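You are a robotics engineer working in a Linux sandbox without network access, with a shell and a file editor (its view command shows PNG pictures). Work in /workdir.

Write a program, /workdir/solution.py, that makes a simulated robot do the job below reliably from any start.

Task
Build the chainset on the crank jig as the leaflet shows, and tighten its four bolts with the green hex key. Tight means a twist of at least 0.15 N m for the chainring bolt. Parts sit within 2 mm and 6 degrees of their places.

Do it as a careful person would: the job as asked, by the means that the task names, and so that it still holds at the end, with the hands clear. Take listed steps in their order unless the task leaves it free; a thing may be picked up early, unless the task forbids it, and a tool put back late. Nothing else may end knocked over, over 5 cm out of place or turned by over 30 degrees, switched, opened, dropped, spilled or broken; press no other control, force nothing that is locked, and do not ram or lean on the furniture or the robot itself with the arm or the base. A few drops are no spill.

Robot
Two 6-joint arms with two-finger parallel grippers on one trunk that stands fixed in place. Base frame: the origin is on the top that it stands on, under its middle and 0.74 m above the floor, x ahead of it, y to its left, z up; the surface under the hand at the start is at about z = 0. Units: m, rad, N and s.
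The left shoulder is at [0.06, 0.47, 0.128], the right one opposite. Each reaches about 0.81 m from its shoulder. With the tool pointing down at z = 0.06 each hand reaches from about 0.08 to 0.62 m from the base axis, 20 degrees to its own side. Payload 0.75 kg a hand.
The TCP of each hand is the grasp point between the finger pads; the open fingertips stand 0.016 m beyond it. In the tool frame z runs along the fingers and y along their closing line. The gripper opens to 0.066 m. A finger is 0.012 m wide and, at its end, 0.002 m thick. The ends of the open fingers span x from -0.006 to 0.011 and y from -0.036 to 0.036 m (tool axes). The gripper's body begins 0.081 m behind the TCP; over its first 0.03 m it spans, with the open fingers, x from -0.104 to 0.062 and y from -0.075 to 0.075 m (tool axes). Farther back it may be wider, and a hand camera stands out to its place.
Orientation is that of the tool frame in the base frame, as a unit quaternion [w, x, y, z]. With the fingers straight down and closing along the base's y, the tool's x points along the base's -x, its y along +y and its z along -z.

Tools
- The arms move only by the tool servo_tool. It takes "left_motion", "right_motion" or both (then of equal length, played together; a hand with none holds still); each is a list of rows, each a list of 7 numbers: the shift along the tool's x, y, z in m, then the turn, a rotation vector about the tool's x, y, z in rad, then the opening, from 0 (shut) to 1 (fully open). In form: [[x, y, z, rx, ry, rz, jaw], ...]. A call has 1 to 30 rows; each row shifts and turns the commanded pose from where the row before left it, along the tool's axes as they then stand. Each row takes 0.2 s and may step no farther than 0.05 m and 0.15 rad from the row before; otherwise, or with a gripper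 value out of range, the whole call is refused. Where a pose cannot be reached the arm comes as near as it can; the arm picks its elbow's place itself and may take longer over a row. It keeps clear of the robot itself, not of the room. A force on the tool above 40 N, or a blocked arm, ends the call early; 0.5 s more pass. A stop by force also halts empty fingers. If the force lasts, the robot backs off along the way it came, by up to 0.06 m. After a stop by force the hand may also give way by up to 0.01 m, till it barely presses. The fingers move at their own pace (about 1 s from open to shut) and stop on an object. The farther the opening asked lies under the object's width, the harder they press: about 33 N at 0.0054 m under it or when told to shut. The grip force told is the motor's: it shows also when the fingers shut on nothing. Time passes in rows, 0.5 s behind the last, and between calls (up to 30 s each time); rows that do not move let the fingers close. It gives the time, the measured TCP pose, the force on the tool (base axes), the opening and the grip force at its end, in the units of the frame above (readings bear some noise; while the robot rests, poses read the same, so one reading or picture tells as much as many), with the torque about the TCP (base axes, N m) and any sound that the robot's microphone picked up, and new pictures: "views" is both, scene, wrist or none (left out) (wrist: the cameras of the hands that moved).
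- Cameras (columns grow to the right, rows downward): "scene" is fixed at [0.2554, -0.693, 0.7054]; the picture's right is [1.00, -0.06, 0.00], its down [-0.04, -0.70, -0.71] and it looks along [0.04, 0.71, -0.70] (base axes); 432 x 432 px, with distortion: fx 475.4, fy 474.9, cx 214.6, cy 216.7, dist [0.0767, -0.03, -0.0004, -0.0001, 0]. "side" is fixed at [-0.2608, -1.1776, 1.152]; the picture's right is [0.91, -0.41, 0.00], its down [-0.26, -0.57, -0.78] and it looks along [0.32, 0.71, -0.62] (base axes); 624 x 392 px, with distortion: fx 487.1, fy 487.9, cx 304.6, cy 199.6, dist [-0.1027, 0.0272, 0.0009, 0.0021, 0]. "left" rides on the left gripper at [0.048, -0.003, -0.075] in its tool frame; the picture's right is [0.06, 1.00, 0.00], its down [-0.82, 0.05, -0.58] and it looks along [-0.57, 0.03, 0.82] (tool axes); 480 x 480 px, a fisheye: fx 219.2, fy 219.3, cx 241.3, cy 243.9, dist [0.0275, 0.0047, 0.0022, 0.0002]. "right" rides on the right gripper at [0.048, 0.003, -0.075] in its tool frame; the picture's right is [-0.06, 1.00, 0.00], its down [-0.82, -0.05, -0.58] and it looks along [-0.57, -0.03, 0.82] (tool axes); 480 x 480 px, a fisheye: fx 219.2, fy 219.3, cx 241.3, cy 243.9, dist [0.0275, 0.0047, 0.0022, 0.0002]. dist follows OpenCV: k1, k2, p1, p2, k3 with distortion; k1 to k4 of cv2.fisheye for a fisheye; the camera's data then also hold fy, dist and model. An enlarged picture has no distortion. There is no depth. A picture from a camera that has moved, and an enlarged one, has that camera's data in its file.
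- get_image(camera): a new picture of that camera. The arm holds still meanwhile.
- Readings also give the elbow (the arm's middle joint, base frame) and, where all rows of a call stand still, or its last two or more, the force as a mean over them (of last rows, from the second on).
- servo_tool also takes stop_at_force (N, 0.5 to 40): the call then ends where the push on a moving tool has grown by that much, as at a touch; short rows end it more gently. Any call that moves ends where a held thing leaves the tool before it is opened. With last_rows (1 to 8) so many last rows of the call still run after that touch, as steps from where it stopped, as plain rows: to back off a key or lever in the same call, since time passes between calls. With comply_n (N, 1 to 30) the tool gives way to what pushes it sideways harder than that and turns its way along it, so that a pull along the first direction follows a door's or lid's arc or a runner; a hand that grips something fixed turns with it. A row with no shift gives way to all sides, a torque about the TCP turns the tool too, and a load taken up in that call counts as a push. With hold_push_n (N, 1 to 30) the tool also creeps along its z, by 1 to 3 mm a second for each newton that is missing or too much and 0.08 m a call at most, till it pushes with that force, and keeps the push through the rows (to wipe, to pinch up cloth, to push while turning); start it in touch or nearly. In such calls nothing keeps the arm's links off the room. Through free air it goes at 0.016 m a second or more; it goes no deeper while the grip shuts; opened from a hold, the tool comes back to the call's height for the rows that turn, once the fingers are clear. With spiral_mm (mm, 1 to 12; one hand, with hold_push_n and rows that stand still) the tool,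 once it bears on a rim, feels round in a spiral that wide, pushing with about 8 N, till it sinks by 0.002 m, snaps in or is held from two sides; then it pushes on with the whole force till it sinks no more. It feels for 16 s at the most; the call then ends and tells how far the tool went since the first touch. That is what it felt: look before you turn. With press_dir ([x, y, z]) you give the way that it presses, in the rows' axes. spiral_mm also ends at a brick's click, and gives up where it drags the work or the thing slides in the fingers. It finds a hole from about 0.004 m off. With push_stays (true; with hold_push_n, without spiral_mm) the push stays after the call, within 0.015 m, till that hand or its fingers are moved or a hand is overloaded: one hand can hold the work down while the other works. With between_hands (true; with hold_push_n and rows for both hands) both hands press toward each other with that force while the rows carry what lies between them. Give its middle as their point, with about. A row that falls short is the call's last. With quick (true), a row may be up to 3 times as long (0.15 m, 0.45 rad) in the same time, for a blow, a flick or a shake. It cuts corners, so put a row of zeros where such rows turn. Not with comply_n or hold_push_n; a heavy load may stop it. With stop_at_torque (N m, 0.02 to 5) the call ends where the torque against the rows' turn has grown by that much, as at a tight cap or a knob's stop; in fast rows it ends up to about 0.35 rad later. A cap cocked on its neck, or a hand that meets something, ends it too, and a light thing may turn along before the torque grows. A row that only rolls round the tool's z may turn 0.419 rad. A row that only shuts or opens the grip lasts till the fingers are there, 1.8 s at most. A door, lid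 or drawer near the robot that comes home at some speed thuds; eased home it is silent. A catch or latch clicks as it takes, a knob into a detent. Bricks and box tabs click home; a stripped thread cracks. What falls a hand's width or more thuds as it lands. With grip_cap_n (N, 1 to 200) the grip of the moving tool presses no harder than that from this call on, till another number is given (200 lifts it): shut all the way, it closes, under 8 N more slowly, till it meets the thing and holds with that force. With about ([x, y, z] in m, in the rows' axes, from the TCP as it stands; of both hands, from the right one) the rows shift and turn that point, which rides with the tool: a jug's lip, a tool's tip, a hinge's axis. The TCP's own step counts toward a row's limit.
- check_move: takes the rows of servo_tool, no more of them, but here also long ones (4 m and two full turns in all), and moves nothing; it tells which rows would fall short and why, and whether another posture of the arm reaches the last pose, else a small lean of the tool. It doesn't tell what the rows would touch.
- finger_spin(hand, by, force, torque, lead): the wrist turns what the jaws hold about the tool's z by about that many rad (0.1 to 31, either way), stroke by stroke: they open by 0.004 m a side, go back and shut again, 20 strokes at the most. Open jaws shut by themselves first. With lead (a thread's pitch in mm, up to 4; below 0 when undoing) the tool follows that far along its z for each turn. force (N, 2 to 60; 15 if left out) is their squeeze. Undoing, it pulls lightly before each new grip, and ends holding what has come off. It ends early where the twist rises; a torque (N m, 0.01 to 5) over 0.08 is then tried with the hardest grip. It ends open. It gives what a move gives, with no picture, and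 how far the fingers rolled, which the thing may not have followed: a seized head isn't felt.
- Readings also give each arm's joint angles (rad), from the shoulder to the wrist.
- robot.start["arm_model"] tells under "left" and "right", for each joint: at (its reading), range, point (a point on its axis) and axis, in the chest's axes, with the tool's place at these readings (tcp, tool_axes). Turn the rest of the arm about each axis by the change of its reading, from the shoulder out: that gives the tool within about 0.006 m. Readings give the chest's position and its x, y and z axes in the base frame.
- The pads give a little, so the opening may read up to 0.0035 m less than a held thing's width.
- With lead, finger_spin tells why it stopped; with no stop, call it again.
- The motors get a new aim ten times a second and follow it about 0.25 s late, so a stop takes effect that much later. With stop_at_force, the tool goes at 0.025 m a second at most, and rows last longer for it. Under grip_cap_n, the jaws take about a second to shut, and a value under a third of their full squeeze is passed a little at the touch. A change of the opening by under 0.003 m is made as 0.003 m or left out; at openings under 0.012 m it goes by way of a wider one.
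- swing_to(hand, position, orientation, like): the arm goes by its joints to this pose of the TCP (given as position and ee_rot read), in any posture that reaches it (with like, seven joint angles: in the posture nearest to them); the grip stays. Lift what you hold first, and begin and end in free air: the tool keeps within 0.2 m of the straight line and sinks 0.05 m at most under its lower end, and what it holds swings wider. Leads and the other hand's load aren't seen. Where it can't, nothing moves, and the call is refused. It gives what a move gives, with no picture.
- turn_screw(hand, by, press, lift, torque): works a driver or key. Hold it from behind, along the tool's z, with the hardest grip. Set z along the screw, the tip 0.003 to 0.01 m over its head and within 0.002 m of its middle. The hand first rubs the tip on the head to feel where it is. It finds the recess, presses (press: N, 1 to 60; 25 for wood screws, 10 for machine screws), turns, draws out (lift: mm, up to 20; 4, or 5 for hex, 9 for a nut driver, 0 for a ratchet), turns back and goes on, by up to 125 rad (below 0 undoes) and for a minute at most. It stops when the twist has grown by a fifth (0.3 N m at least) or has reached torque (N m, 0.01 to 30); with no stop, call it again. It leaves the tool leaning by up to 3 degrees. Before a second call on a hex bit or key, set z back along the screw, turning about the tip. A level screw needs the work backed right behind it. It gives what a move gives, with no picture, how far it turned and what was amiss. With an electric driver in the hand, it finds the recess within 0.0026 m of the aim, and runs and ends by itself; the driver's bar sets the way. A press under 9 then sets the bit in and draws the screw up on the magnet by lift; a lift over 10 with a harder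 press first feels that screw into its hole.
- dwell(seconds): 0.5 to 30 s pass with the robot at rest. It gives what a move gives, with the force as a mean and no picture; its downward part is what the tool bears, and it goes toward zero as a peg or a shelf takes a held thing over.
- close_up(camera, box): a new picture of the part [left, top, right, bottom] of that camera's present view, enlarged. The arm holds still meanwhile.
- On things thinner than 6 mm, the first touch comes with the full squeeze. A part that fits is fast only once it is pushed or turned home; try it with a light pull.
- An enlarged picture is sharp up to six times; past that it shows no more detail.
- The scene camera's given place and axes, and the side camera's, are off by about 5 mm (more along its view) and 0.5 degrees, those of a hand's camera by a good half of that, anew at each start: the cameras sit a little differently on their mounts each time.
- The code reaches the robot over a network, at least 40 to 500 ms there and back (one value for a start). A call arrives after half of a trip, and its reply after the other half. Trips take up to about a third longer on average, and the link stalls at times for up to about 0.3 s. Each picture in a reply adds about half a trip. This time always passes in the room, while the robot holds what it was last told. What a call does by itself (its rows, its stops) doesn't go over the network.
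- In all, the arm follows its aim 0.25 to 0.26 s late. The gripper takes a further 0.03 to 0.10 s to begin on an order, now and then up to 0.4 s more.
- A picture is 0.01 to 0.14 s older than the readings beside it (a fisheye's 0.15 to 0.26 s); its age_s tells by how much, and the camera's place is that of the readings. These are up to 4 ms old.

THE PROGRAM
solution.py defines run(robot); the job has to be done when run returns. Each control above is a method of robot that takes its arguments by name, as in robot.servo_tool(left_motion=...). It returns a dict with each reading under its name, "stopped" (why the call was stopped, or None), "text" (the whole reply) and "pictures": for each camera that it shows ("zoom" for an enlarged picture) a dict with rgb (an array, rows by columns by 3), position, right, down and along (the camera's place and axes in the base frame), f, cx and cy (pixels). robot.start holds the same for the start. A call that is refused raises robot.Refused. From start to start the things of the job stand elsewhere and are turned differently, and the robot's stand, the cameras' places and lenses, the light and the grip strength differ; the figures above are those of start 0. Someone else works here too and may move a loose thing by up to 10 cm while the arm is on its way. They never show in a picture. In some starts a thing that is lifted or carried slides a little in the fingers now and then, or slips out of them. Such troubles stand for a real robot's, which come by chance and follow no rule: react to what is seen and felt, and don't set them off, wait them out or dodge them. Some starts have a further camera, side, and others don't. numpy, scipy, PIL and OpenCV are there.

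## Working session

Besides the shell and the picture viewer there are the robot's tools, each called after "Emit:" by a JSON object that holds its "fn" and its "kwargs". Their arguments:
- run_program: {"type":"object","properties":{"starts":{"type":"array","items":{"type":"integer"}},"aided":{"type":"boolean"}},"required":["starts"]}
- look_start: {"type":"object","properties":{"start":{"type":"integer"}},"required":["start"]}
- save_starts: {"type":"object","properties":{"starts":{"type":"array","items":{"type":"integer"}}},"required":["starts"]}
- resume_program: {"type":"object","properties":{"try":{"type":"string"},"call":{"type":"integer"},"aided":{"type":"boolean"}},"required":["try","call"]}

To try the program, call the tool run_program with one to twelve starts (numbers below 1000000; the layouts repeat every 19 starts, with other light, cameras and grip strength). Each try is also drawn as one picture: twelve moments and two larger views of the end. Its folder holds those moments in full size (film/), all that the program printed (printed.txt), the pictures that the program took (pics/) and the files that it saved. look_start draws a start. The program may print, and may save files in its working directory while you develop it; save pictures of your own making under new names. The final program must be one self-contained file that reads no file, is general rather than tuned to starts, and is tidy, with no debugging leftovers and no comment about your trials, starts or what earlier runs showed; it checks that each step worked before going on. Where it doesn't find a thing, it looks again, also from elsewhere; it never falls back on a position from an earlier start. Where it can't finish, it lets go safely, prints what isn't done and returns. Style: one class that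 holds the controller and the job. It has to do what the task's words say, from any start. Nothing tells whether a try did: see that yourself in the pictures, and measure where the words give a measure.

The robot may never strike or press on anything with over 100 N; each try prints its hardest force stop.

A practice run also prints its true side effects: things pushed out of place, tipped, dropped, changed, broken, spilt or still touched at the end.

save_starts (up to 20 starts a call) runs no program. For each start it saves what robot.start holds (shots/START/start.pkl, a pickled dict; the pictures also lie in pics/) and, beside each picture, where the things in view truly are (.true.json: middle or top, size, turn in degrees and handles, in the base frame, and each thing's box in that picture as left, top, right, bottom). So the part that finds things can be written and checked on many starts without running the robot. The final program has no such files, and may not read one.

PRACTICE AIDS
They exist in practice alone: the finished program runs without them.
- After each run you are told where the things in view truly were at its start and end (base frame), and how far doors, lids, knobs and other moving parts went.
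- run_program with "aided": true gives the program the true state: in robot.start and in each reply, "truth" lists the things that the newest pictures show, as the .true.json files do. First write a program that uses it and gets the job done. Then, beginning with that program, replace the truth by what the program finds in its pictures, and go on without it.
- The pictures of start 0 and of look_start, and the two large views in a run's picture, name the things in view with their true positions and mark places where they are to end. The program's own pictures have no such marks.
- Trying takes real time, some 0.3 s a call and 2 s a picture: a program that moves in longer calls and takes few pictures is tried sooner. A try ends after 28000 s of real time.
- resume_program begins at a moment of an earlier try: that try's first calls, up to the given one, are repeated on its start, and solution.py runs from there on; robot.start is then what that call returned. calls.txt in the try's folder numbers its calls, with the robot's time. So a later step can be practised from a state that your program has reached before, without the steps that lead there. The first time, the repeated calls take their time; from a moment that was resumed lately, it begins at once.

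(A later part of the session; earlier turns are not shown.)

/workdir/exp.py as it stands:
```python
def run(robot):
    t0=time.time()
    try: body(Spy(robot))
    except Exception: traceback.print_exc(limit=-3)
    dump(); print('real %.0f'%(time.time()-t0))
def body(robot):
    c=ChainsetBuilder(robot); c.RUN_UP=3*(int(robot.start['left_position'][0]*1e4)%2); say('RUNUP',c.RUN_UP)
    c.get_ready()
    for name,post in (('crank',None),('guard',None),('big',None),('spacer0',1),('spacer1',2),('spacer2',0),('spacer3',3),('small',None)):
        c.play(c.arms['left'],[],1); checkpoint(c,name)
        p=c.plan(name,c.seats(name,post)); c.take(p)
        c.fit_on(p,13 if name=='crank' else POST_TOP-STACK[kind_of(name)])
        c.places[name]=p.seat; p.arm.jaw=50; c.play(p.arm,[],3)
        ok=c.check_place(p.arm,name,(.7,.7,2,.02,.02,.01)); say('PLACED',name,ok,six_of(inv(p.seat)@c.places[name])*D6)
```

```bash
cd /workdir && ls && wc -l src/*.py tools/*.py exp.py && cat build.sh
```

```text
build.sh
exp.py
pics
runs
shots
solution.py
src
start0
tools
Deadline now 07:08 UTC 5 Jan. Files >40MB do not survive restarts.
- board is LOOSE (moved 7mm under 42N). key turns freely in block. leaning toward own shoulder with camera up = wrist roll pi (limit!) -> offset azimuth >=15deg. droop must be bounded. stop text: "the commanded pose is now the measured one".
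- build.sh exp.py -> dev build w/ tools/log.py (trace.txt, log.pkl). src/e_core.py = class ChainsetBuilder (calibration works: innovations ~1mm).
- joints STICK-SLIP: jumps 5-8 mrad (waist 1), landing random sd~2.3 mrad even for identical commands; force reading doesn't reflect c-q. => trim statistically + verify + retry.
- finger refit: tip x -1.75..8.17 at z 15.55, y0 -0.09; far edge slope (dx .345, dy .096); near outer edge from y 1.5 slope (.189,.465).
   188 src/a_geom.py
   111 src/b_parts.py
   219 src/c_vision.py
   180 src/d_arm.py
   113 src/e_core.py
    76 src/f_look.py
   112 src/g_move.py
   117 src/h_handle.py
    35 src/i_job.py
    44 tools/ba.py
    44 tools/base.py
   164 tools/c_vision_old.py
    58 tools/dev.py
    66 tools/log.py
    75 tools/models0.py
    10 tools/mont.py
     8 tools/show.py
    12 tools/t1.py
    26 tools/t2.py
    11 tools/t3.py
    23 tools/t4.py
    15 tools/t5.py
    19 tools/t6.py
    10 tools/t7.py
    13 tools/t8.py
    34 tools/t9.py
    20 tools/truth.py
     9 tools/views0.py
    14 exp.py
  1826 total
#!/bin/sh
# usage: build.sh exp.py  (dev build) | build.sh (final build)
cd /workdir
if [ -n "$1" ]; then cat src/[a-y]_*.py tools/log.py "$1" > solution.py; else cat src/*.py > solution.py; fi
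python3 -c "import ast;ast.parse(open('/workdir/solution.py').read())"
```

```bash
cd /workdir && cat src/a_geom.py src/b_parts.py
```

```text
import itertools
from types import SimpleNamespace as Record

import cv2
import numpy as np
from scipy.linalg import block_diag
from scipy.spatial import ConvexHull
from scipy.spatial.transform import Rotation

# Lengths are in millimetres and angles in radians; a pose is a 4 x 4 matrix.
DEG = np.pi / 180
EX, EY, EZ = np.eye(3)


# ---------------------------------------------------------------- poses

def frame(shift=(0, 0, 0), turn=(0, 0, 0)):
    pose = np.eye(4)
    pose[:3, :3] = cv2.Rodrigues(np.array(turn, float))[0]
    pose[:3, 3] = shift
    return pose


def at(x=0.0, y=0.0, z=0.0, yaw=0.0):
    return frame((x, y, z), (0, 0, yaw))


def nudge(six):
    return frame(six[:3], six[3:])


def six_of(pose):
    return np.r_[pose[:3, 3], Rotation.from_matrix(pose[:3, :3]).as_rotvec()]


def inv(pose):
    back = np.eye(4)
    back[:3, :3] = pose[:3, :3].T
    back[:3, 3] = -pose[:3, :3].T @ pose[:3, 3]
    return back


def apply(pose, points):
    return np.asarray(points) @ pose[:3, :3].T + pose[:3, 3]


def norm(v, axis=-1):
    return np.linalg.norm(v, axis=axis)


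def unit(v):
    return v / (norm(v)[..., None] + 1e-12)


def wrap(angle, period=2 * np.pi):
    return (angle + period / 2) % period - period / 2


def yaw_of(pose):
    return np.arctan2(pose[1, 0], pose[0, 0])


def polar(radius, angle):
    return np.stack([radius * np.cos(angle), radius * np.sin(angle)], -1)


# ---------------------------------------------------------------- shapes

def circle(radius, centre=(0, 0), hole=False, corners=48):
    outline = polar(radius, np.linspace(0, 2 * np.pi, corners, endpoint=False)) + centre
    return outline[::-1] if hole else outline


def oblong(x0, x1, y0, y1):
    return np.array([[x0, y0], [x1, y0], [x1, y1], [x0, y1]], float)


def rounded(x0, x1, y0, y1, radius):
    corners = oblong(x0 + radius, x1 - radius, y0 + radius, y1 - radius)
    return np.vstack([c + polar(radius, (k - 2 + np.linspace(0, 1, 7)) * np.pi / 2) for k, c in enumerate(corners)])


def turned(outline, angle):
    return np.asarray(outline, float) @ at(yaw=angle)[:2, :2].T


def prism(outlines, z0, z1, edges='top foot side', pitch=1.5, fillet=0.0, weight=1.0):
    """A solid between two heights; holes run clockwise. `edges` names those that pictures show."""
    corners = np.vstack(outlines)
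    low, high = corners.min(0) - 0.5, corners.max(0) + 0.5
    cell = max(0.05, (high - low).max() / 1200)
    mask = np.zeros(np.ceil((high - low) / cell).astype(int)[::-1] + 1, np.uint8)
    cv2.fillPoly(mask, [np.round((o - low) / cell * 16).astype(np.int32) for o in outlines], 1, shift=4)
    return Record(outlines=outlines, low=np.r_[low, z0], high=np.r_[high, z1], cell=cell, mask=mask,
                  edges=edges.split(), pitch=pitch, fillet=fillet, weight=weight)


def inside(solid, points):
    cells = np.rint((points[..., :2] - solid.low[:2]) / solid.cell).astype(int)
    rows, cols = solid.mask.shape
    hit = solid.mask[np.clip(cells[..., 1], 0, rows - 1), np.clip(cells[..., 0], 0, cols - 1)] > 0
    return hit & (points[..., 2] >= solid.low[2]) & (points[..., 2] <= solid.high[2])


def shape(solids, hulls=()):
    """A part made of prisms, and of convex hulls that only hide things.

    A sample of its level edges holds: point, tangent, a probe just outside, weight,
    which way its flat face looks (+1 or -1), the wall's height, and the fillet.
    """
    rows = [np.zeros((0, 13))]
    for solid in solids:
        wall = solid.high[2] - solid.low[2] if {'top', 'foot'} <= set(solid.edges) else np.inf
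        for outline in solid.outlines:
            steps = np.roll(outline, -1, 0) - outline
            run = np.r_[0, np.cumsum(norm(steps))]
            count = max(16, int(run[-1] / solid.pitch))
            along = (np.arange(count) + 0.5) * run[-1] / count
            k = np.searchsorted(run, along) - 1
            tangent = np.c_[unit(steps[k]), np.zeros(count)]
            flat = np.c_[outline[k], np.zeros(count)] + tangent * (along - run[k])[:, None]
            outward = np.cross(tangent, EZ) * max(0.2, 1.5 * solid.cell)
            for name, z, up in (('top', solid.high[2], 1), ('foot', solid.low[2], -1)):
                if name in solid.edges:
                    points = flat + z * EZ
                    buried = np.any([inside(other, points + outward - 0.1 * up * EZ) for other in solids], 0)
                    traits = np.tile([solid.weight, up, wall, solid.fillet], (count, 1))
                    rows.append(np.c_[points, tangent, points + outward + 0.15 * EZ, traits][~buried])
    return Record(solids=solids, samples=np.vstack(rows), hulls=[ConvexHull(h).equations for h in hulls])


def wires(segments, pitch=1.0):
    """A part that is only straight edges."""
    rows = []
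    for a, b in np.array(segments, float):
        count = int(norm(b - a) / pitch)
        points = a + (b - a) * ((np.arange(count) + 0.5) / count)[:, None]
        rows.append(np.c_[points, np.tile(unit(b - a), (count, 1)), points, np.tile([1, 0, np.inf, 0], (count, 1))])
    return Record(solids=[], samples=np.vstack(rows), hulls=[])


def edge_samples(part, eye, focal):
    """The edges that the part shows toward `eye`: point, tangent, probe and weight."""
    samples = part.samples[:, :10].copy()
    up, wall, fillet = part.samples[:, 10:].T
    outward, sight = np.cross(samples[:, 3:6], EZ), eye - samples[:, :3]
    frontal, overhead = np.sum(outward * sight, 1), up * sight[:, 2]
    contour = frontal * overhead < 0
    tangential = unit(np.c_[np.abs(overhead), np.abs(frontal)]) - 1
    samples[:, :3] += fillet[:, None] * (tangential[:, :1] * outward + (tangential[:, 1] * up)[:, None] * EZ)
    broad = wall * (np.abs(frontal) + 1e-6) * focal / np.sum(sight ** 2, 1) > 5
    samples[~contour, 9] *= 0.6
    rows = [samples[contour | (broad & (fillet < 0.6))]]
    for solid in part.solids:
        if 'side' not in solid.edges:
            continue
        count = max(2, int((solid.high[2] - solid.low[2]) / solid.pitch))
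        heights = solid.low[2] + (np.arange(count) + 0.5) / count * (solid.high[2] - solid.low[2])
        for outline in solid.outlines:
            steps = unit(np.roll(outline, -1, 0) - outline)
            normals = np.c_[steps[:, 1], -steps[:, 0]]
            facing = np.sum(normals * (eye[:2] - outline), 1) > 0
            for k in np.flatnonzero(facing != np.roll(facing, 1)):
                points = np.c_[np.tile(outline[k], (count, 1)), heights]
                offset = np.r_[unit(normals[k] + normals[k - 1]), 0] * max(0.25, 2 * solid.cell)
                rows.append(np.c_[points, np.tile(EZ, (count, 1)), points + offset, np.full(count, solid.weight)])
    return np.vstack(rows)


def blocked(part, eye, points):
    """Which points the part hides from `eye`; all in the part's frame."""
    rays = points - eye
    rays[np.abs(rays) < 1e-9] = 1e-9
    hidden = np.zeros(len(points), bool)
    for solid in part.solids:
        a, b = (solid.low - eye) / rays, (solid.high - eye) / rays
        enter, leave = np.maximum(np.minimum(a, b).max(1), 0), np.minimum(np.maximum(a, b).min(1), 1)
        k = np.flatnonzero((enter < leave) & ~hidden)
        if len(k):
            t = enter[k, None] + (leave - enter)[k, None] * np.linspace(0.01, 0.99, 14)
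            hidden[k] = inside(solid, eye + t[..., None] * rays[k, None]).any(1)
    for planes in part.hulls:
        rate = rays @ planes[:, :3].T + 1e-12
        t = -(planes[:, :3] @ eye + planes[:, 3]) / rate
        hidden |= np.where(rate < 0, t, 0).max(1) < np.where(rate > 0, t, 1).min(1).clip(max=1)
    return hidden


# ---------------------------------------------------------------- the kit

POST_ANGLES = np.array([45, 135, 225, 315]) * DEG
POSTS = polar(38.0, POST_ANGLES)
CRANK_LENGTH, POST_TOP, SPIDER_TOP = 165.0, 33.0, 15.0
BOARD_TOP, BORE = 12.0, 5.38
BOLT_HEAD, BOLT_SHANK, BOLT_RADIUS = 8.0, 10.0, 6.5
KEY_LENGTH, KEY_HANDLE = 103.0, 19.0
RIMS = {'guard': (62.1, 81.1), 'big': (59.2, 74.7), 'small': (45.65, 58.8)}
RIM_SPOTS = {'guard': (-20, 0, 20), 'big': (-20, 0, 20), 'small': (-90 / 7, 0, 90 / 7)}

# Places on the board: x runs along it from the guard's end, y toward the leaflet.
JIG_HUB = at(-35, -75, 38)
STANDS = {'crank': at(-75, 100, 20), 'guard': at(-265, 70, 24), 'big': at(225, 75, 24), 'small': at(-225, -96, 24)}
PEGS = [at(195 + 36 * k, -62, 20) for k in range(4)]
RACK = [at(195 + 36 * k, -125, 24) for k in range(4)]
KEY_STAND = at(345, -10, 12)
KEY_BLOCK_TOP = 47.0


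def board_shape():
    solids = [prism([oblong(-370, 370, -160, 160)], 0, BOARD_TOP, pitch=5),
              prism([oblong(181, 317, -137, -113)] + [circle(4.15, h[:2, 3], True) for h in RACK], BOARD_TOP, 24),
              prism([oblong(-16, 16, -16, 16) + KEY_STAND[:2, 3]], BOARD_TOP, KEY_BLOCK_TOP),
              prism([oblong(-75, 155, -120, -30)], BOARD_TOP, 25.8, 'top foot', 3, fillet=1.5)]
    for name, offset, half in (('small', 24.3, 51), ('guard', 34.2, 72), ('big', 31.6, 66)):
        solids += [prism([oblong(-half, half, y - 2.9, y + 2.9) + STANDS[name][:2, 3]], BOARD_TOP, 24, pitch=3,
                         weight=0.5) for y in (-offset, offset)]
    solids += [prism([oblong(x - 4.9, x + 4.9, -25, 25) + STANDS['crank'][:2, 3]], BOARD_TOP, 20, pitch=3, weight=0.5)
               for x in (40, 135)]
    solids += [prism([circle(7.1, peg[:2, 3])], BOARD_TOP, 20, weight=0.5) for peg in PEGS]
    for x, shoulder in ((0, 15), (CRANK_LENGTH, 12)):
        centre = JIG_HUB[:2, 3] + (x, 0)
        solids += [prism([circle(shoulder, centre)], 25.8, 37.8), prism([circle(6.8, centre)], 37.8, 50, pitch=1),
                   prism([circle(4.85, centre)], 50, 52, 'top', 1)]
    return shape(solids)


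def crank_shape():
    pedal = (CRANK_LENGTH, 0)
    solids = [prism([circle(16.8), circle(7.2, hole=True)], 0, 21, 'foot side'),
              prism([circle(16.7), circle(7.8, hole=True)], 21, 21.8, 'top', 1),
              prism([circle(13.2, pedal), circle(7.2, pedal, True)], 0, 12.5, 'foot side'),
              prism([circle(13.1, pedal), circle(7.8, pedal, True)], 12.5, 13.2, 'top', 1),
              prism([np.array([[12, -11.7], [155, -8.1], [155, 8.1], [12, 11.7]])], 0, 12, 'top foot', 3, fillet=0.7)]
    for angle, post in zip(POST_ANGLES, POSTS):
        solids += [prism([turned(rounded(10, 45.3, -8.8, 8.8, 4), angle)], 8.2, SPIDER_TOP, 'top foot', fillet=0.7,
                         weight=0.6),
                   prism([circle(4.8, post)], SPIDER_TOP, POST_TOP - 0.5, 'foot side', 1),
                   prism([circle(4.3, post), circle(3.38, post, True)], POST_TOP - 0.5, POST_TOP, 'top', 0.5)]
    return shape(solids)


def ring_shape(rim, inner, boss=0.0):
    solids = [prism([rim, circle(inner, hole=True, corners=120)], 0, 3, 'top foot', 2)]
    lug = [[29.7, -4.95], [33.2, -9.5], [inner + 2, -9.5], [inner + 2, 9.5], [33.2, 9.5], [29.7, 4.95]]
    for angle, post in zip(POST_ANGLES, POSTS):
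        solids.append(prism([turned(lug, angle), circle(BORE, post, True)], 0, 3, 'top foot', 0.8))
        if boss:
            solids.append(prism([circle(8.1, post), circle(BORE, post, True)], 3, 3 + boss, 'top', 0.8))
    return shape(solids)


def toothed(count, root, tip):
    along = np.array([0, 0.17, 0.27, 0.43, 0.57, 0.73, 0.83])
    rise = np.array([0, 0.12, 0.37, 1, 1, 0.37, 0.12])
    angles = (np.arange(count)[:, None] + along).ravel() * 2 * np.pi / count
    return polar(np.tile(root + rise * (tip - root), count), angles)


SHAPES = {
    'board': board_shape(),
    'crank': crank_shape(),
    'guard': ring_shape(circle(81.1, corners=120), 62.1, boss=4),
    'big': ring_shape(toothed(36, 68.8, 74.7), 59.2),
    'small': ring_shape(toothed(28, 52.7, 58.8), 45.65),
    'spacer': shape([prism([circle(8.25), circle(5.42, hole=True)], 0, 5, pitch=0.7)]),
    'bolt': shape([prism([circle(3.85)], 0, BOLT_SHANK, 'foot side', 0.5, fillet=0.9, weight=0.7),
                   prism([circle(BOLT_RADIUS)], BOLT_SHANK, BOLT_SHANK + BOLT_HEAD, pitch=0.5, fillet=0.55)]),
    'key': shape([prism([circle(3.0)], 0, KEY_LENGTH - KEY_HANDLE, 'foot side', 1),
                  prism([rounded(-7.9, 7.9, -34.8, 34.8, 4.5)], KEY_LENGTH - KEY_HANDLE, KEY_LENGTH, 'top foot',
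                        fillet=4.5)]),
}



def kind_of(name):
    return name.rstrip('0123456789')


def holds(kind, pose):
    """Where a part at this pose can be pinched: point, closing direction, width, depths of the tips, and cost."""
    found = []
    if kind == 'crank':
        found = [((x, 0, 6), EY, 21.5, (8, 5.5), abs(x - 56) / 30) for x in (56, 70, 85)]
    if kind in RIMS:
        inner, outer = RIMS[kind]
        for angle in np.arange(0, 360, 90)[:, None] + RIM_SPOTS[kind]:
            found += [((*polar((inner + outer) / 2, a * DEG), 1.5), (*polar(1, a * DEG), 0), outer - inner, (5, 3, 1.4),
                       0.6) for a in angle]
        if kind != 'small':
            found += [((*polar(45, a), 1.5), (*polar(1, a + np.pi / 2), 0), 19, (5, 3, 1.4), 0) for a in POST_ANGLES]
    if kind == 'spacer':
        found = [((0, 0, 2.5), (*polar(1, a * DEG), 0), 16.5, (3.5, 2.3), 0) for a in range(0, 180, 15)]
    found = [(apply(pose, point), pose[:3, :3] @ closing, *rest) for point, closing, *rest in found]
    if kind == 'bolt':
        across = unit(np.cross(EZ, pose[:3, 2]))
        found = [(apply(pose, (0, 0, BOLT_SHANK + BOLT_HEAD / 2)), across, 13, (5,), 0)]
    return found
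```

```bash
cd /workdir && cat src/c_vision.py src/d_arm.py
```

```text
# ---------------------------------------------------------------- pictures

def view_of(picture):
    """A picture with its lens, the place that it is read to have, and its colour gradients."""
    pose = np.eye(4)
    axes = np.stack([picture[k] for k in ('right', 'down', 'along')], 1)
    pose[:3, :3] = Rotation.from_matrix(axes).as_matrix()
    pose[:3, 3] = np.array(picture['position']) * 1000
    rgb = np.asarray(picture['rgb'])
    smooth = cv2.GaussianBlur(rgb.astype(np.float32), (0, 0), 1.0)
    tone = np.log(smooth + 0.25 * np.percentile(smooth, 75) + 8).astype(np.float32)
    slopes = [cv2.Scharr(tone, cv2.CV_32F, *order, scale=1 / 32) for order in ((1, 0), (0, 1))]
    grain = np.percentile(np.sqrt((slopes[0] ** 2 + slopes[1] ** 2).mean(2)), 35)
    return Record(rgb=rgb, read=pose, slopes=slopes, faint=0.006 + 2.0 * grain,
                  size=np.array(rgb.shape[1::-1]), centre=np.array([picture['cx'], picture['cy']]),
                  f=np.array([picture['f'], picture.get('fy', picture['f'])]),
                  lens=picture.get('model'), dist=picture.get('dist'))


def project(view, points):
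    """Pixels of points given in the camera's frame."""
    if view.lens == 'fisheye':
        off = norm(points[..., :2]) + 1e-9
        angle = np.arctan2(off, points[..., 2])
        bent = angle * np.polyval([*view.dist[3::-1], 1], angle ** 2)
        return view.centre + view.f * points[..., :2] * (bent / off)[..., None]
    flat = points[..., :2] / np.maximum(points[..., 2:], 1e-3)
    if view.lens == 'radial':
        r2 = np.minimum(np.sum(flat ** 2, -1, keepdims=True), 1.0)
        flat = flat * (1 + view.dist[0] * r2 + view.dist[1] * r2 ** 2)
    return view.centre + view.f * flat


def in_picture(view, points, margin=3):
    pixels = project(view, points)
    ahead = points[..., 2] > (0.45 if view.lens == 'fisheye' else 0.1) * norm(points)
    return ahead & np.all((pixels > margin) & (pixels < view.size - 1 - margin), -1)


def lookup(image, pixels):
    maps = np.asarray(pixels, np.float32)
    return cv2.remap(image, maps[..., 0], maps[..., 1], cv2.INTER_LINEAR, borderMode=cv2.BORDER_CONSTANT)


def piece(name, pose):
    """A named part at a pose; a number at the name's end tells parts of one kind apart."""
    return Record(name=name, shape=SHAPES[kind_of(name)], pose=pose)


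def shifted(pieces, motion):
    return [Record(name=p.name, shape=p.shape, pose=motion @ p.pose) for p in pieces]


def hidden_by(pieces, points, margin=0.0):
    """Which points the pieces hide; all in the camera's frame."""
    hidden = np.zeros(len(points), bool)
    for p in pieces:
        back = inv(p.pose)
        hidden[~hidden] = blocked(p.shape, back[:3, 3], apply(back, (points - margin * unit(points))[~hidden]))
    return hidden


def seen_edges(view, pieces, screens):
    """Point, tangent, weight and piece's number of the edge samples in sight; all in the camera's frame."""
    rows = [np.zeros((0, 8))]
    for k, p in enumerate(pieces):
        samples = edge_samples(p.shape, inv(p.pose)[:3, 3], view.f[0])
        samples = samples[in_picture(view, apply(p.pose, samples[:, :3]))]
        samples = samples[~hidden_by([p], apply(p.pose, samples[:, 6:9]))]
        others = [other for other in pieces + screens if other is not p]
        samples = samples[~hidden_by(others, apply(p.pose, samples[:, 6:9]), 1.2)]
        rows.append(np.c_[apply(p.pose, samples[:, :3]), samples[:, 3:6] @ p.pose[:3, :3].T, samples[:, 9],
                          np.full(len(samples), k)])
    return np.vstack(rows)


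def edge_pixels(view, edges, motion, x):
    """Pixels and normals of edge samples moved by `motion(x)`, and the pixels' derivatives by x."""
    pixels = project(view, apply(motion(x), edges[:, :3]))
    tangents = unit(project(view, apply(motion(x), edges[:, :3] + 0.01 * edges[:, 3:6])) - pixels)
    slopes = [(project(view, apply(motion(x + 1e-3 * step), edges[:, :3])) - pixels) / 1e-3 for step in np.eye(6)]
    return pixels, np.c_[tangents[:, 1], -tangents[:, 0]], np.stack(slopes, -1), edges[:, 6]


def edge_peaks(view, pixels, normals, reach):
    """Offsets along each normal at which the picture has an edge, and how clear each is (0 to 1)."""
    steps = np.arange(-reach - 1, reach + 2)
    tangents = np.c_[-normals[:, 1], normals[:, 0]]
    line = pixels[:, None] + steps[None, :, None] * normals[:, None]
    gx, gy = (sum(lookup(slope, line + side * tangents[:, None]) for side in (-1.2, 0, 1.2)) / 3
              for slope in view.slopes)
    across, along = (np.sqrt(((gx * v[:, :1, None] + gy * v[:, 1:, None]) ** 2).mean(2)) for v in (normals, tangents))
    before, here, after = across[:, :-2], across[:, 1:-1], across[:, 2:]
    offsets = steps[1:-1] + np.clip(0.5 * (after - before) / np.maximum(2 * here - before - after, 1e-9), -0.5, 0.5)
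    clear = here ** 2 / (here ** 2 + view.faint ** 2 + 6 * along[:, 1:-1] ** 2)
    return offsets, np.where((here >= before) & (here > after), clear ** 2, 0)


def rough_fits(view, pixels, normals, slopes, weights, count):
    """Best few values of the unknowns (unit normal priors) by a coarse-to-fine search."""
    pick = np.linspace(0, len(pixels) - 1, min(len(pixels), 260)).astype(int)
    pixels, normals, slopes, weights = pixels[pick], normals[pick], slopes[pick], weights[pick]
    _, spread, modes = np.linalg.svd(slopes.reshape(-1, slopes.shape[2]) / np.sqrt(len(pick)), full_matrices=False)
    moves = slopes @ modes.T
    gx, gy = view.slopes
    xx, yy, xy = (gx * gx).mean(2), (gy * gy).mean(2), (gx * gy).mean(2)
    field = np.dstack([xx - yy, 2 * xy]) / (xx + yy + 4 * view.faint ** 2)[..., None]
    doubled = np.c_[normals[:, 0] ** 2 - normals[:, 1] ** 2, 2 * normals[:, 0] * normals[:, 1]]
    doubled *= (weights / weights.sum())[:, None]
    step = 2.0
    while np.prod(2 * np.floor(3 * spread / step) + 1) > 6000:
        step *= 1.25
    spans = [np.arange(-n, n + 1) * step / s for s, n in zip(spread + 1e-9, np.floor(3 * spread / step))]
    tries = np.array(list(itertools.product(*spans)))
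    while True:
        tries = tries[norm(tries) < 4.5]
        blurred = cv2.GaussianBlur(field.astype(np.float32), (0, 0), 0.5 * step)
        spots = pixels + np.einsum('nij,tj->tni', moves, tries, optimize=True)
        scores = np.einsum('tni,ni->t', lookup(blurred, spots), doubled)
        order = np.argsort(-scores * np.exp(-0.012 * np.sum(tries ** 2, 1)))[:400]
        best = []
        for k in order:
            if len(best) < 14 and all(norm((tries[k] - b) * spread) > 1.2 * step for b in best):
                best.append(tries[k])
        if step <= 2.0:
            return [b @ modes for b in best[:count]]
        step = max(step / 1.8, 2.0)
        spans = [[-step / s, 0, step / s] if 3 * s > step and k < 5 else [0] for k, s in enumerate(spread)]
        tries = (np.array(best)[:, None] + np.array(list(itertools.product(*spans)))).reshape(-1, len(spread))


def polish(view, pixels, normals, slopes, weights, x, widths):
    """Draws edge samples, linearised at `x`, to the picture's edges."""
    rows = np.einsum('ni,nij->nj', normals, slopes)
    offsets, clear = edge_peaks(view, pixels, normals, int(2.5 * widths[0]) + 2)
    share = weights / (1 + weights.sum() / 120)
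    guess = x
    for width in widths:
        near = clear * np.exp(-0.5 * ((offsets - (rows @ (guess - x))[:, None]) / width) ** 2)
        total = near.sum(1)
        aim = (near * offsets).sum(1) / (total + 1e-12)
        trust = share * total / (total + 0.15) / (0.35 * width + 0.25) ** 2
        information = rows.T @ (rows * trust[:, None]) + np.eye(len(x))
        guess = np.linalg.solve(information, rows.T @ (trust * (aim + rows @ x)))
    near = clear * np.exp(-0.5 * ((offsets - (rows @ (guess - x))[:, None]) / 1.2) ** 2)
    return guess, information, near.max(1)


def match(view, pieces, screens, pivot, prior):
    """Moves the pieces, as one body, till their edges lie on the picture's.

    Poses are in the camera's frame; `prior` is the covariance of the shift and turn in the pivot's frame.
    The result holds that step, its covariance, the motion, and the share of the edges that were met.
    """
    root = np.linalg.cholesky(prior)

    def motion(x):
        return pivot @ nudge(root @ x) @ inv(pivot)

    x = np.zeros(6)
    for stage, widths in enumerate(((3, 2.5, 2, 1.6, 1.3), (2, 1.6, 1.3, 1, 1), (1.2, 1, 0.8, 0.8, 0.8))):
        edges = seen_edges(view, shifted(pieces, motion(x)), screens)
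        if len(edges) < 12:
            return Record(step=np.zeros(6), cov=prior, motion=np.eye(4), score=0.0, count=0, strain=0.0, scores={})
        back = inv(motion(x))
        edges[:, :3], edges[:, 3:6] = apply(back, edges[:, :3]), edges[:, 3:6] @ back[:3, :3].T
        starts = [x] if stage else rough_fits(view, *edge_pixels(view, edges, motion, x), 6) + [x]
        trials = [polish(view, *edge_pixels(view, edges, motion, start), start, widths) for start in starts]
        x, information, hits = max(trials, key=lambda t: (t[2] @ edges[:, 6]) * np.exp(-0.004 * t[0] @ t[0]))
    owned = {p.name: edges[:, 7] == k for k, p in enumerate(pieces)}
    return Record(step=root @ x, cov=root @ np.linalg.inv(information) @ root.T, motion=motion(x), count=len(edges),
                  score=np.average(hits, weights=edges[:, 6]), strain=norm(x),
                  scores={name: hits[own].mean() for name, own in owned.items() if own.sum() > 10})


def sweep(view, camera, pieces, screens, middle, span, cell, yaws, count):
    """Likely places of a group of pieces that may lie anywhere, at any of the yaws, in a level square.

    The picture is laid out on the plane through `middle`; `camera` and the screens are in that frame, too.
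    Gives the best few (score, motion in the plane).
    """
    ticks = np.arange(-span, span + cell, cell)
    grid = apply(inv(camera), np.dstack([*np.meshgrid(ticks, ticks), np.zeros((len(ticks),) * 2)]) + middle)
    pixels = project(view, grid)
    gx, gy = (lookup(slope, pixels) for slope in view.slopes)
    east, north = (gx * d[..., :1] + gy * d[..., 1:] for d in np.gradient(pixels, axis=(1, 0)))
    energy = (gx ** 2 + gy ** 2).mean(2)
    clear = energy / (energy + 4 * view.faint ** 2) * in_picture(view, grid)
    coarse = grid[::2, ::2]
    covered = hidden_by(shifted(screens, inv(camera)), coarse.reshape(-1, 3)).reshape(coarse.shape[:2])
    clear *= 1 - cv2.dilate(cv2.resize(covered.astype(np.uint8), clear.shape), np.ones((3, 3)))
    field = np.dstack([(east ** 2 - north ** 2).mean(2), 2 * (east * north).mean(2)])
    field = cv2.GaussianBlur((unit(field) * clear[..., None]).astype(np.float32), (0, 0), 0.8)
    sight = camera[:3, 3] - middle
    peaks = []
    for yaw in yaws:
        rows = []
        for p in shifted(pieces, at(yaw=yaw)):
            eye = apply(inv(p.pose), sight + middle[2] * EZ)
            samples = edge_samples(p.shape, eye, view.f[0])
            samples = samples[~blocked(p.shape, eye, samples[:, 6:9])]
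            rows.append(np.c_[apply(p.pose, samples[:, :3]) - middle[2] * EZ, samples[:, 3:6] @ p.pose[:3, :3].T])
        spots, tangents = ((v - v[:, 2:] * sight / sight[2])[:, :2] for v in np.hsplit(np.vstack(rows), 2))
        spots, angles = np.rint(spots / cell).astype(int), np.arctan2(tangents[:, 1], tangents[:, 0])
        half = np.abs(spots).max()
        kernel = np.zeros((2 * half + 1, 2 * half + 1, 2), np.float32)
        kernel[spots[:, 1] + half, spots[:, 0] + half] = -polar(1.0, 2 * angles)
        scores = sum(cv2.filter2D(field[..., k], -1, kernel[..., k], borderType=cv2.BORDER_CONSTANT) for k in (0, 1))
        scores /= norm(kernel).sum()
        tops = np.argwhere((scores == cv2.dilate(scores, np.ones((7, 7)))) & (scores > 0.5 * scores.max()))
        tops = sorted(tops, key=lambda t: -scores[t[0], t[1]])[:count]
        peaks += [(scores[row, col], at(middle[0] + ticks[col], middle[1] + ticks[row], 0, yaw)) for row, col in tops]
    best = []
    for score, pose in sorted(peaks, key=lambda peak: -peak[0]):
        if len(best) < count and all(norm((pose - other)[:2, 3]) > 8 * cell for _, other in best):
            best.append((score, pose))
    return best


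# ---------------------------------------------------------------- arms

SHOULDER = {'left': np.array([60.0, 470.0, 128.0]), 'right': np.array([60.0, -470.0, 128.0])}
MIRROR = {'left': np.array([-1, 1, 1, -1, 1, -1]), 'right': np.ones(6)}
FULL_OPENING, ELBOW_LEFTMOST = 66.0, 490.0
UPPER_ARM, FOREARM, HAND = (59.55, 300.0), 300.0, 199.7
JOINT_LOW = np.array([-3.054, -1.815, 0.20, -3.054, -1.832, -3.054])
JOINT_HIGH = np.array([3.054, 1.221, 3.106, 3.054, 2.199, 3.054])
JOINT_AXES = np.array([EZ, EY, EY, EX, EY, EX])
LINKS = [np.eye(4), frame((UPPER_ARM[0], 0, UPPER_ARM[1]), (0, -np.pi / 2, 0)), at(FOREARM), np.eye(4), np.eye(4),
         frame((HAND, 0, 0), (0, np.pi / 2, 0))]


def chain(side, joints):
    """The frames that the six joints turn, and the tool's."""
    pose, frames = frame(SHOULDER[side]), []
    for axis, angle, link in zip(JOINT_AXES, joints, LINKS):
        frames.append(pose @ frame(turn=axis * angle))
        pose = frames[-1] @ link
    return frames + [pose]


def forward(side, joints):
    return chain(side, joints)[-1]


def jacobian(side, joints):
    """Shift of the TCP and turn of the tool (base axes) for each joint."""
    *frames, tool = chain(side, joints)
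    axes = np.array([f[:3, :3] @ axis for f, axis in zip(frames, JOINT_AXES)])
    return np.c_[np.cross(axes, tool[:3, 3] - np.array(frames)[:, :3, 3]), axes].T


def backward(side, tool):
    """Joint angles (elbow up, wrist bent down) for a tool pose, or None where it is too far."""
    wrist = tool[:3, 3] - HAND * tool[:3, 2] - SHOULDER[side]
    upper, span = np.hypot(*UPPER_ARM), norm(wrist)
    if not 120 < span < upper + FOREARM:
        return None
    slant = np.arctan2(*UPPER_ARM)
    lift = np.arccos((upper ** 2 + span ** 2 - FOREARM ** 2) / (2 * upper * span))
    bend = np.pi - np.arccos((upper ** 2 + FOREARM ** 2 - span ** 2) / (2 * upper * FOREARM))
    joints = [np.arctan2(wrist[1], wrist[0]), np.arccos(wrist[2] / span) - lift - slant, bend + slant]
    forearm = frame(turn=EZ * joints[0]) @ frame(turn=EY * (joints[1] + joints[2] - np.pi / 2))
    m = forearm[:3, :3].T @ tool[:3, :3] @ LINKS[-1][:3, :3].T
    return np.array(joints + [np.arctan2(m[1, 0], -m[2, 0]), np.arccos(np.clip(m[0, 0], -1, 1)),
                              np.arctan2(m[0, 1], m[0, 2])])


def leeway(side, joints):
    """How far the joints stay from their ends and from a stretched elbow or wrist (negative: out of reach)."""
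    if joints is None:
        return -1.0
    elbow = SHOULDER[side][1] + np.sin(joints[0]) * (UPPER_ARM[0] * np.cos(joints[1]) + UPPER_ARM[1] * np.sin(joints[1]))
    return min((joints - JOINT_LOW).min(), (JOINT_HIGH - joints).min(), joints[2] - 0.4, joints[4] - 0.2,
               (ELBOW_LEFTMOST - elbow) / 100)


def hand_pose(point, heading, lean=0.0):
    """Tool pose at a point: its camera faces along `heading`, and its wrist leans that way by `lean`."""
    return at(*point, heading) @ frame(turn=(0, np.pi + lean, 0))


def adjoint(pose):
    """Carries a small shift and turn out of a frame that has this pose."""
    turn = pose[:3, :3]
    return np.block([[turn, np.cross(pose[:3, 3], turn.T).T], [np.zeros((3, 3)), turn]])


def read_pose(reply, side):
    w, *vector = reply[side + '_ee_rot']
    return frame(np.array(reply[side + '_position']) * 1000, Rotation.from_quat([*vector, w]).as_rotvec())


def read_joints(reply, side):
    """The joint readings, sharpened by the finer reading of the tool's place."""
    joints = np.delete(reply[side + '_joint angles'], 2) * MIRROR[side]
    read, reckoned = read_pose(reply, side), forward(side, joints)
    miss = np.r_[read[:3, 3] - reckoned[:3, 3], six_of(read @ inv(reckoned))[3:]]
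    trust = np.repeat([1 / 0.1, 1 / 0.001], 3)
    rows = np.vstack([jacobian(side, joints) * trust[:, None], np.eye(6) / 0.0006])
    return joints + np.linalg.lstsq(rows, np.r_[miss * trust, np.zeros(6)], rcond=None)[0]


# ---------------------------------------------------------------- hands (in the tool's frame)

TIP_Z, TIP_MIDDLE, TIP_HALF = 15.55, 3.2, 4.96
HAND_BOXES = [((-22, 24), (-76, 76), (-105, -79)), ((-110, -30), (-24, 24), (-140, -88)),
              ((-32, 32), (-35, 35), (-225, -105)), ((24, 63), (-12, 12), (-88, -63))]
HAND_POINTS = np.vstack([list(itertools.product(*(np.linspace(*span, int(np.ptp(span) / 18) + 2) for span in box)))
                         for box in HAND_BOXES])


def finger_section(back):
    """The spans in x and y of a finger, so far behind its tip; y counts from the half opening."""
    return ((TIP_MIDDLE - TIP_HALF - 0.345 * back, TIP_MIDDLE + TIP_HALF + 0.189 * back),
            (0.096 * back - 0.09, 1.5 + 0.465 * back))


def both_fingers(points, opening):
    return [(np.array(points) + EY * opening / 2) * (1, side, 1) for side in (1, -1)]


def finger_points(opening):
    points = [(x, y, TIP_Z - back) for back in (0, 2, 5, 9, 14, 20, 27, 35, 44, 54, 65, 78)
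              for x, y in itertools.product(*(np.linspace(*span, n) for span, n in zip(finger_section(back), (5, 3))))]
    return np.vstack(both_fingers(points + list(itertools.product([31], (5, 17, 29), (-44, -60))), opening))


def finger_outline(opening):
    """The fingers' edges that their own camera sees against the bench."""
    ((far, near), (inner, outer)), ((far_up, near_up), (inner_up, outer_up)) = finger_section(0), finger_section(34)
    edges = [((far + 0.5, inner, TIP_Z), (near - 0.5, inner, TIP_Z)), ((far, inner, TIP_Z), (far_up, inner_up, TIP_Z - 34)),
             ((near, outer, TIP_Z), (near_up, outer_up, TIP_Z - 34))]
    return Record(name='fingers', shape=wires(np.vstack(both_fingers(edges, opening)), 0.7), pose=np.eye(4))


def finger_shade(opening, pad=0.8):
    """What the hand hides from a camera."""
    wedge = [(x, y, TIP_Z - back) for back in (-pad, 72)
             for x, y in itertools.product(*(np.add(span, (-pad, pad)) for span in finger_section(back)))]
    wedge += list(itertools.product((-27, 22), (7, 34), [-80]))
    knuckle = [(x, y, z) for x, z in ((19, -36), (30, -45), (32, -54), (29, -62), (19, -64)) for y in (4, 30)]
    hulls = both_fingers(wedge, opening) + both_fingers(knuckle, opening)
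    hulls += [list(itertools.product(*box)) for box in HAND_BOXES[:3]]
    return Record(name='hand', shape=shape([], hulls), pose=np.eye(4))


def pinch_pose(point, heading, lean, depth):
    """The tool's pose with the middle of its pads at a point and the lowest corner of its tips `depth` below."""
    back = max(0.3, (depth - TIP_HALF * abs(np.sin(lean))) / np.cos(lean))
    aside = np.sign(lean) * max(0.0, TIP_HALF - (depth - back * np.cos(lean)) / max(abs(np.sin(lean)), 1e-6))
    return hand_pose(point, heading, lean) @ at(aside - TIP_MIDDLE, 0, back - TIP_Z)


# ---------------------------------------------------------------- room on the bench

MAP_CORNER, MAP_SIZE = np.array([-700, -600]), np.array([1400, 1100])
LEAFLET_FOOT, LEAFLET_HALF = 172, 330


def terrain(pieces, pillars):
    """Heights of all that stands on the bench, a cell to the millimetre, widened by each of several margins."""
    x, y = (np.arange(size) + corner for size, corner in zip(MAP_SIZE, MAP_CORNER))
    heights = np.outer(np.clip(2.2 * (y - LEAFLET_FOOT), 0, 280), np.abs(x) < LEAFLET_HALF).astype(np.float32)
    patches = [(top, [circle(radius, centre[:2])]) for centre, radius, top in pillars]
    for p in pieces:
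        for solid in p.shape.solids:
            rings = [[apply(p.pose, np.c_[o, np.full(len(o), z)]) for o in solid.outlines]
                     for z in (solid.low[2], solid.high[2])]
            corners = np.vstack(rings[0] + rings[1])
            flat = abs(p.pose[2, 2]) > 0.9
            outlines = rings[1] if flat else [cv2.convexHull(corners[:, :2].astype(np.float32))[:, 0]]
            patches.append((corners[:, 2].max(), [o[:, :2] for o in outlines]))
    drawn = np.zeros_like(heights)
    for top, outlines in sorted(patches, key=lambda patch: patch[0]):
        cv2.fillPoly(drawn, [np.rint((o - MAP_CORNER) * 16).astype(np.int32) for o in outlines], float(top), shift=4)
    return {margin: cv2.dilate(np.maximum(heights, drawn), cv2.getStructuringElement(cv2.MORPH_ELLIPSE, (2 * margin + 1,) * 2))
            for margin in (0, 2, 4, 10)}


def height_at(heights, points):
    cells = np.clip(np.rint(np.asarray(points)[..., :2] - MAP_CORNER).astype(int), 0, MAP_SIZE - 1)
    return heights[cells[..., 1], cells[..., 0]]


def headroom(heights, points):
    return (points[:, 2] - height_at(heights, points)).min()


def crowding(ground, tool, fingers):
    """A cost for how near the hand comes to other things; infinite where it would touch them."""
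    body = headroom(ground[10], apply(tool, HAND_POINTS))
    points = apply(tool, fingers)
    if body < 5 or headroom(ground[0], points) < -0.5:
        return np.inf
    return max(0, 15 - body) / 10 + sum(cost for margin, cost in ((2, 1.5), (4, 0.5))
                                        if headroom(ground[margin], points) < -0.5)
```

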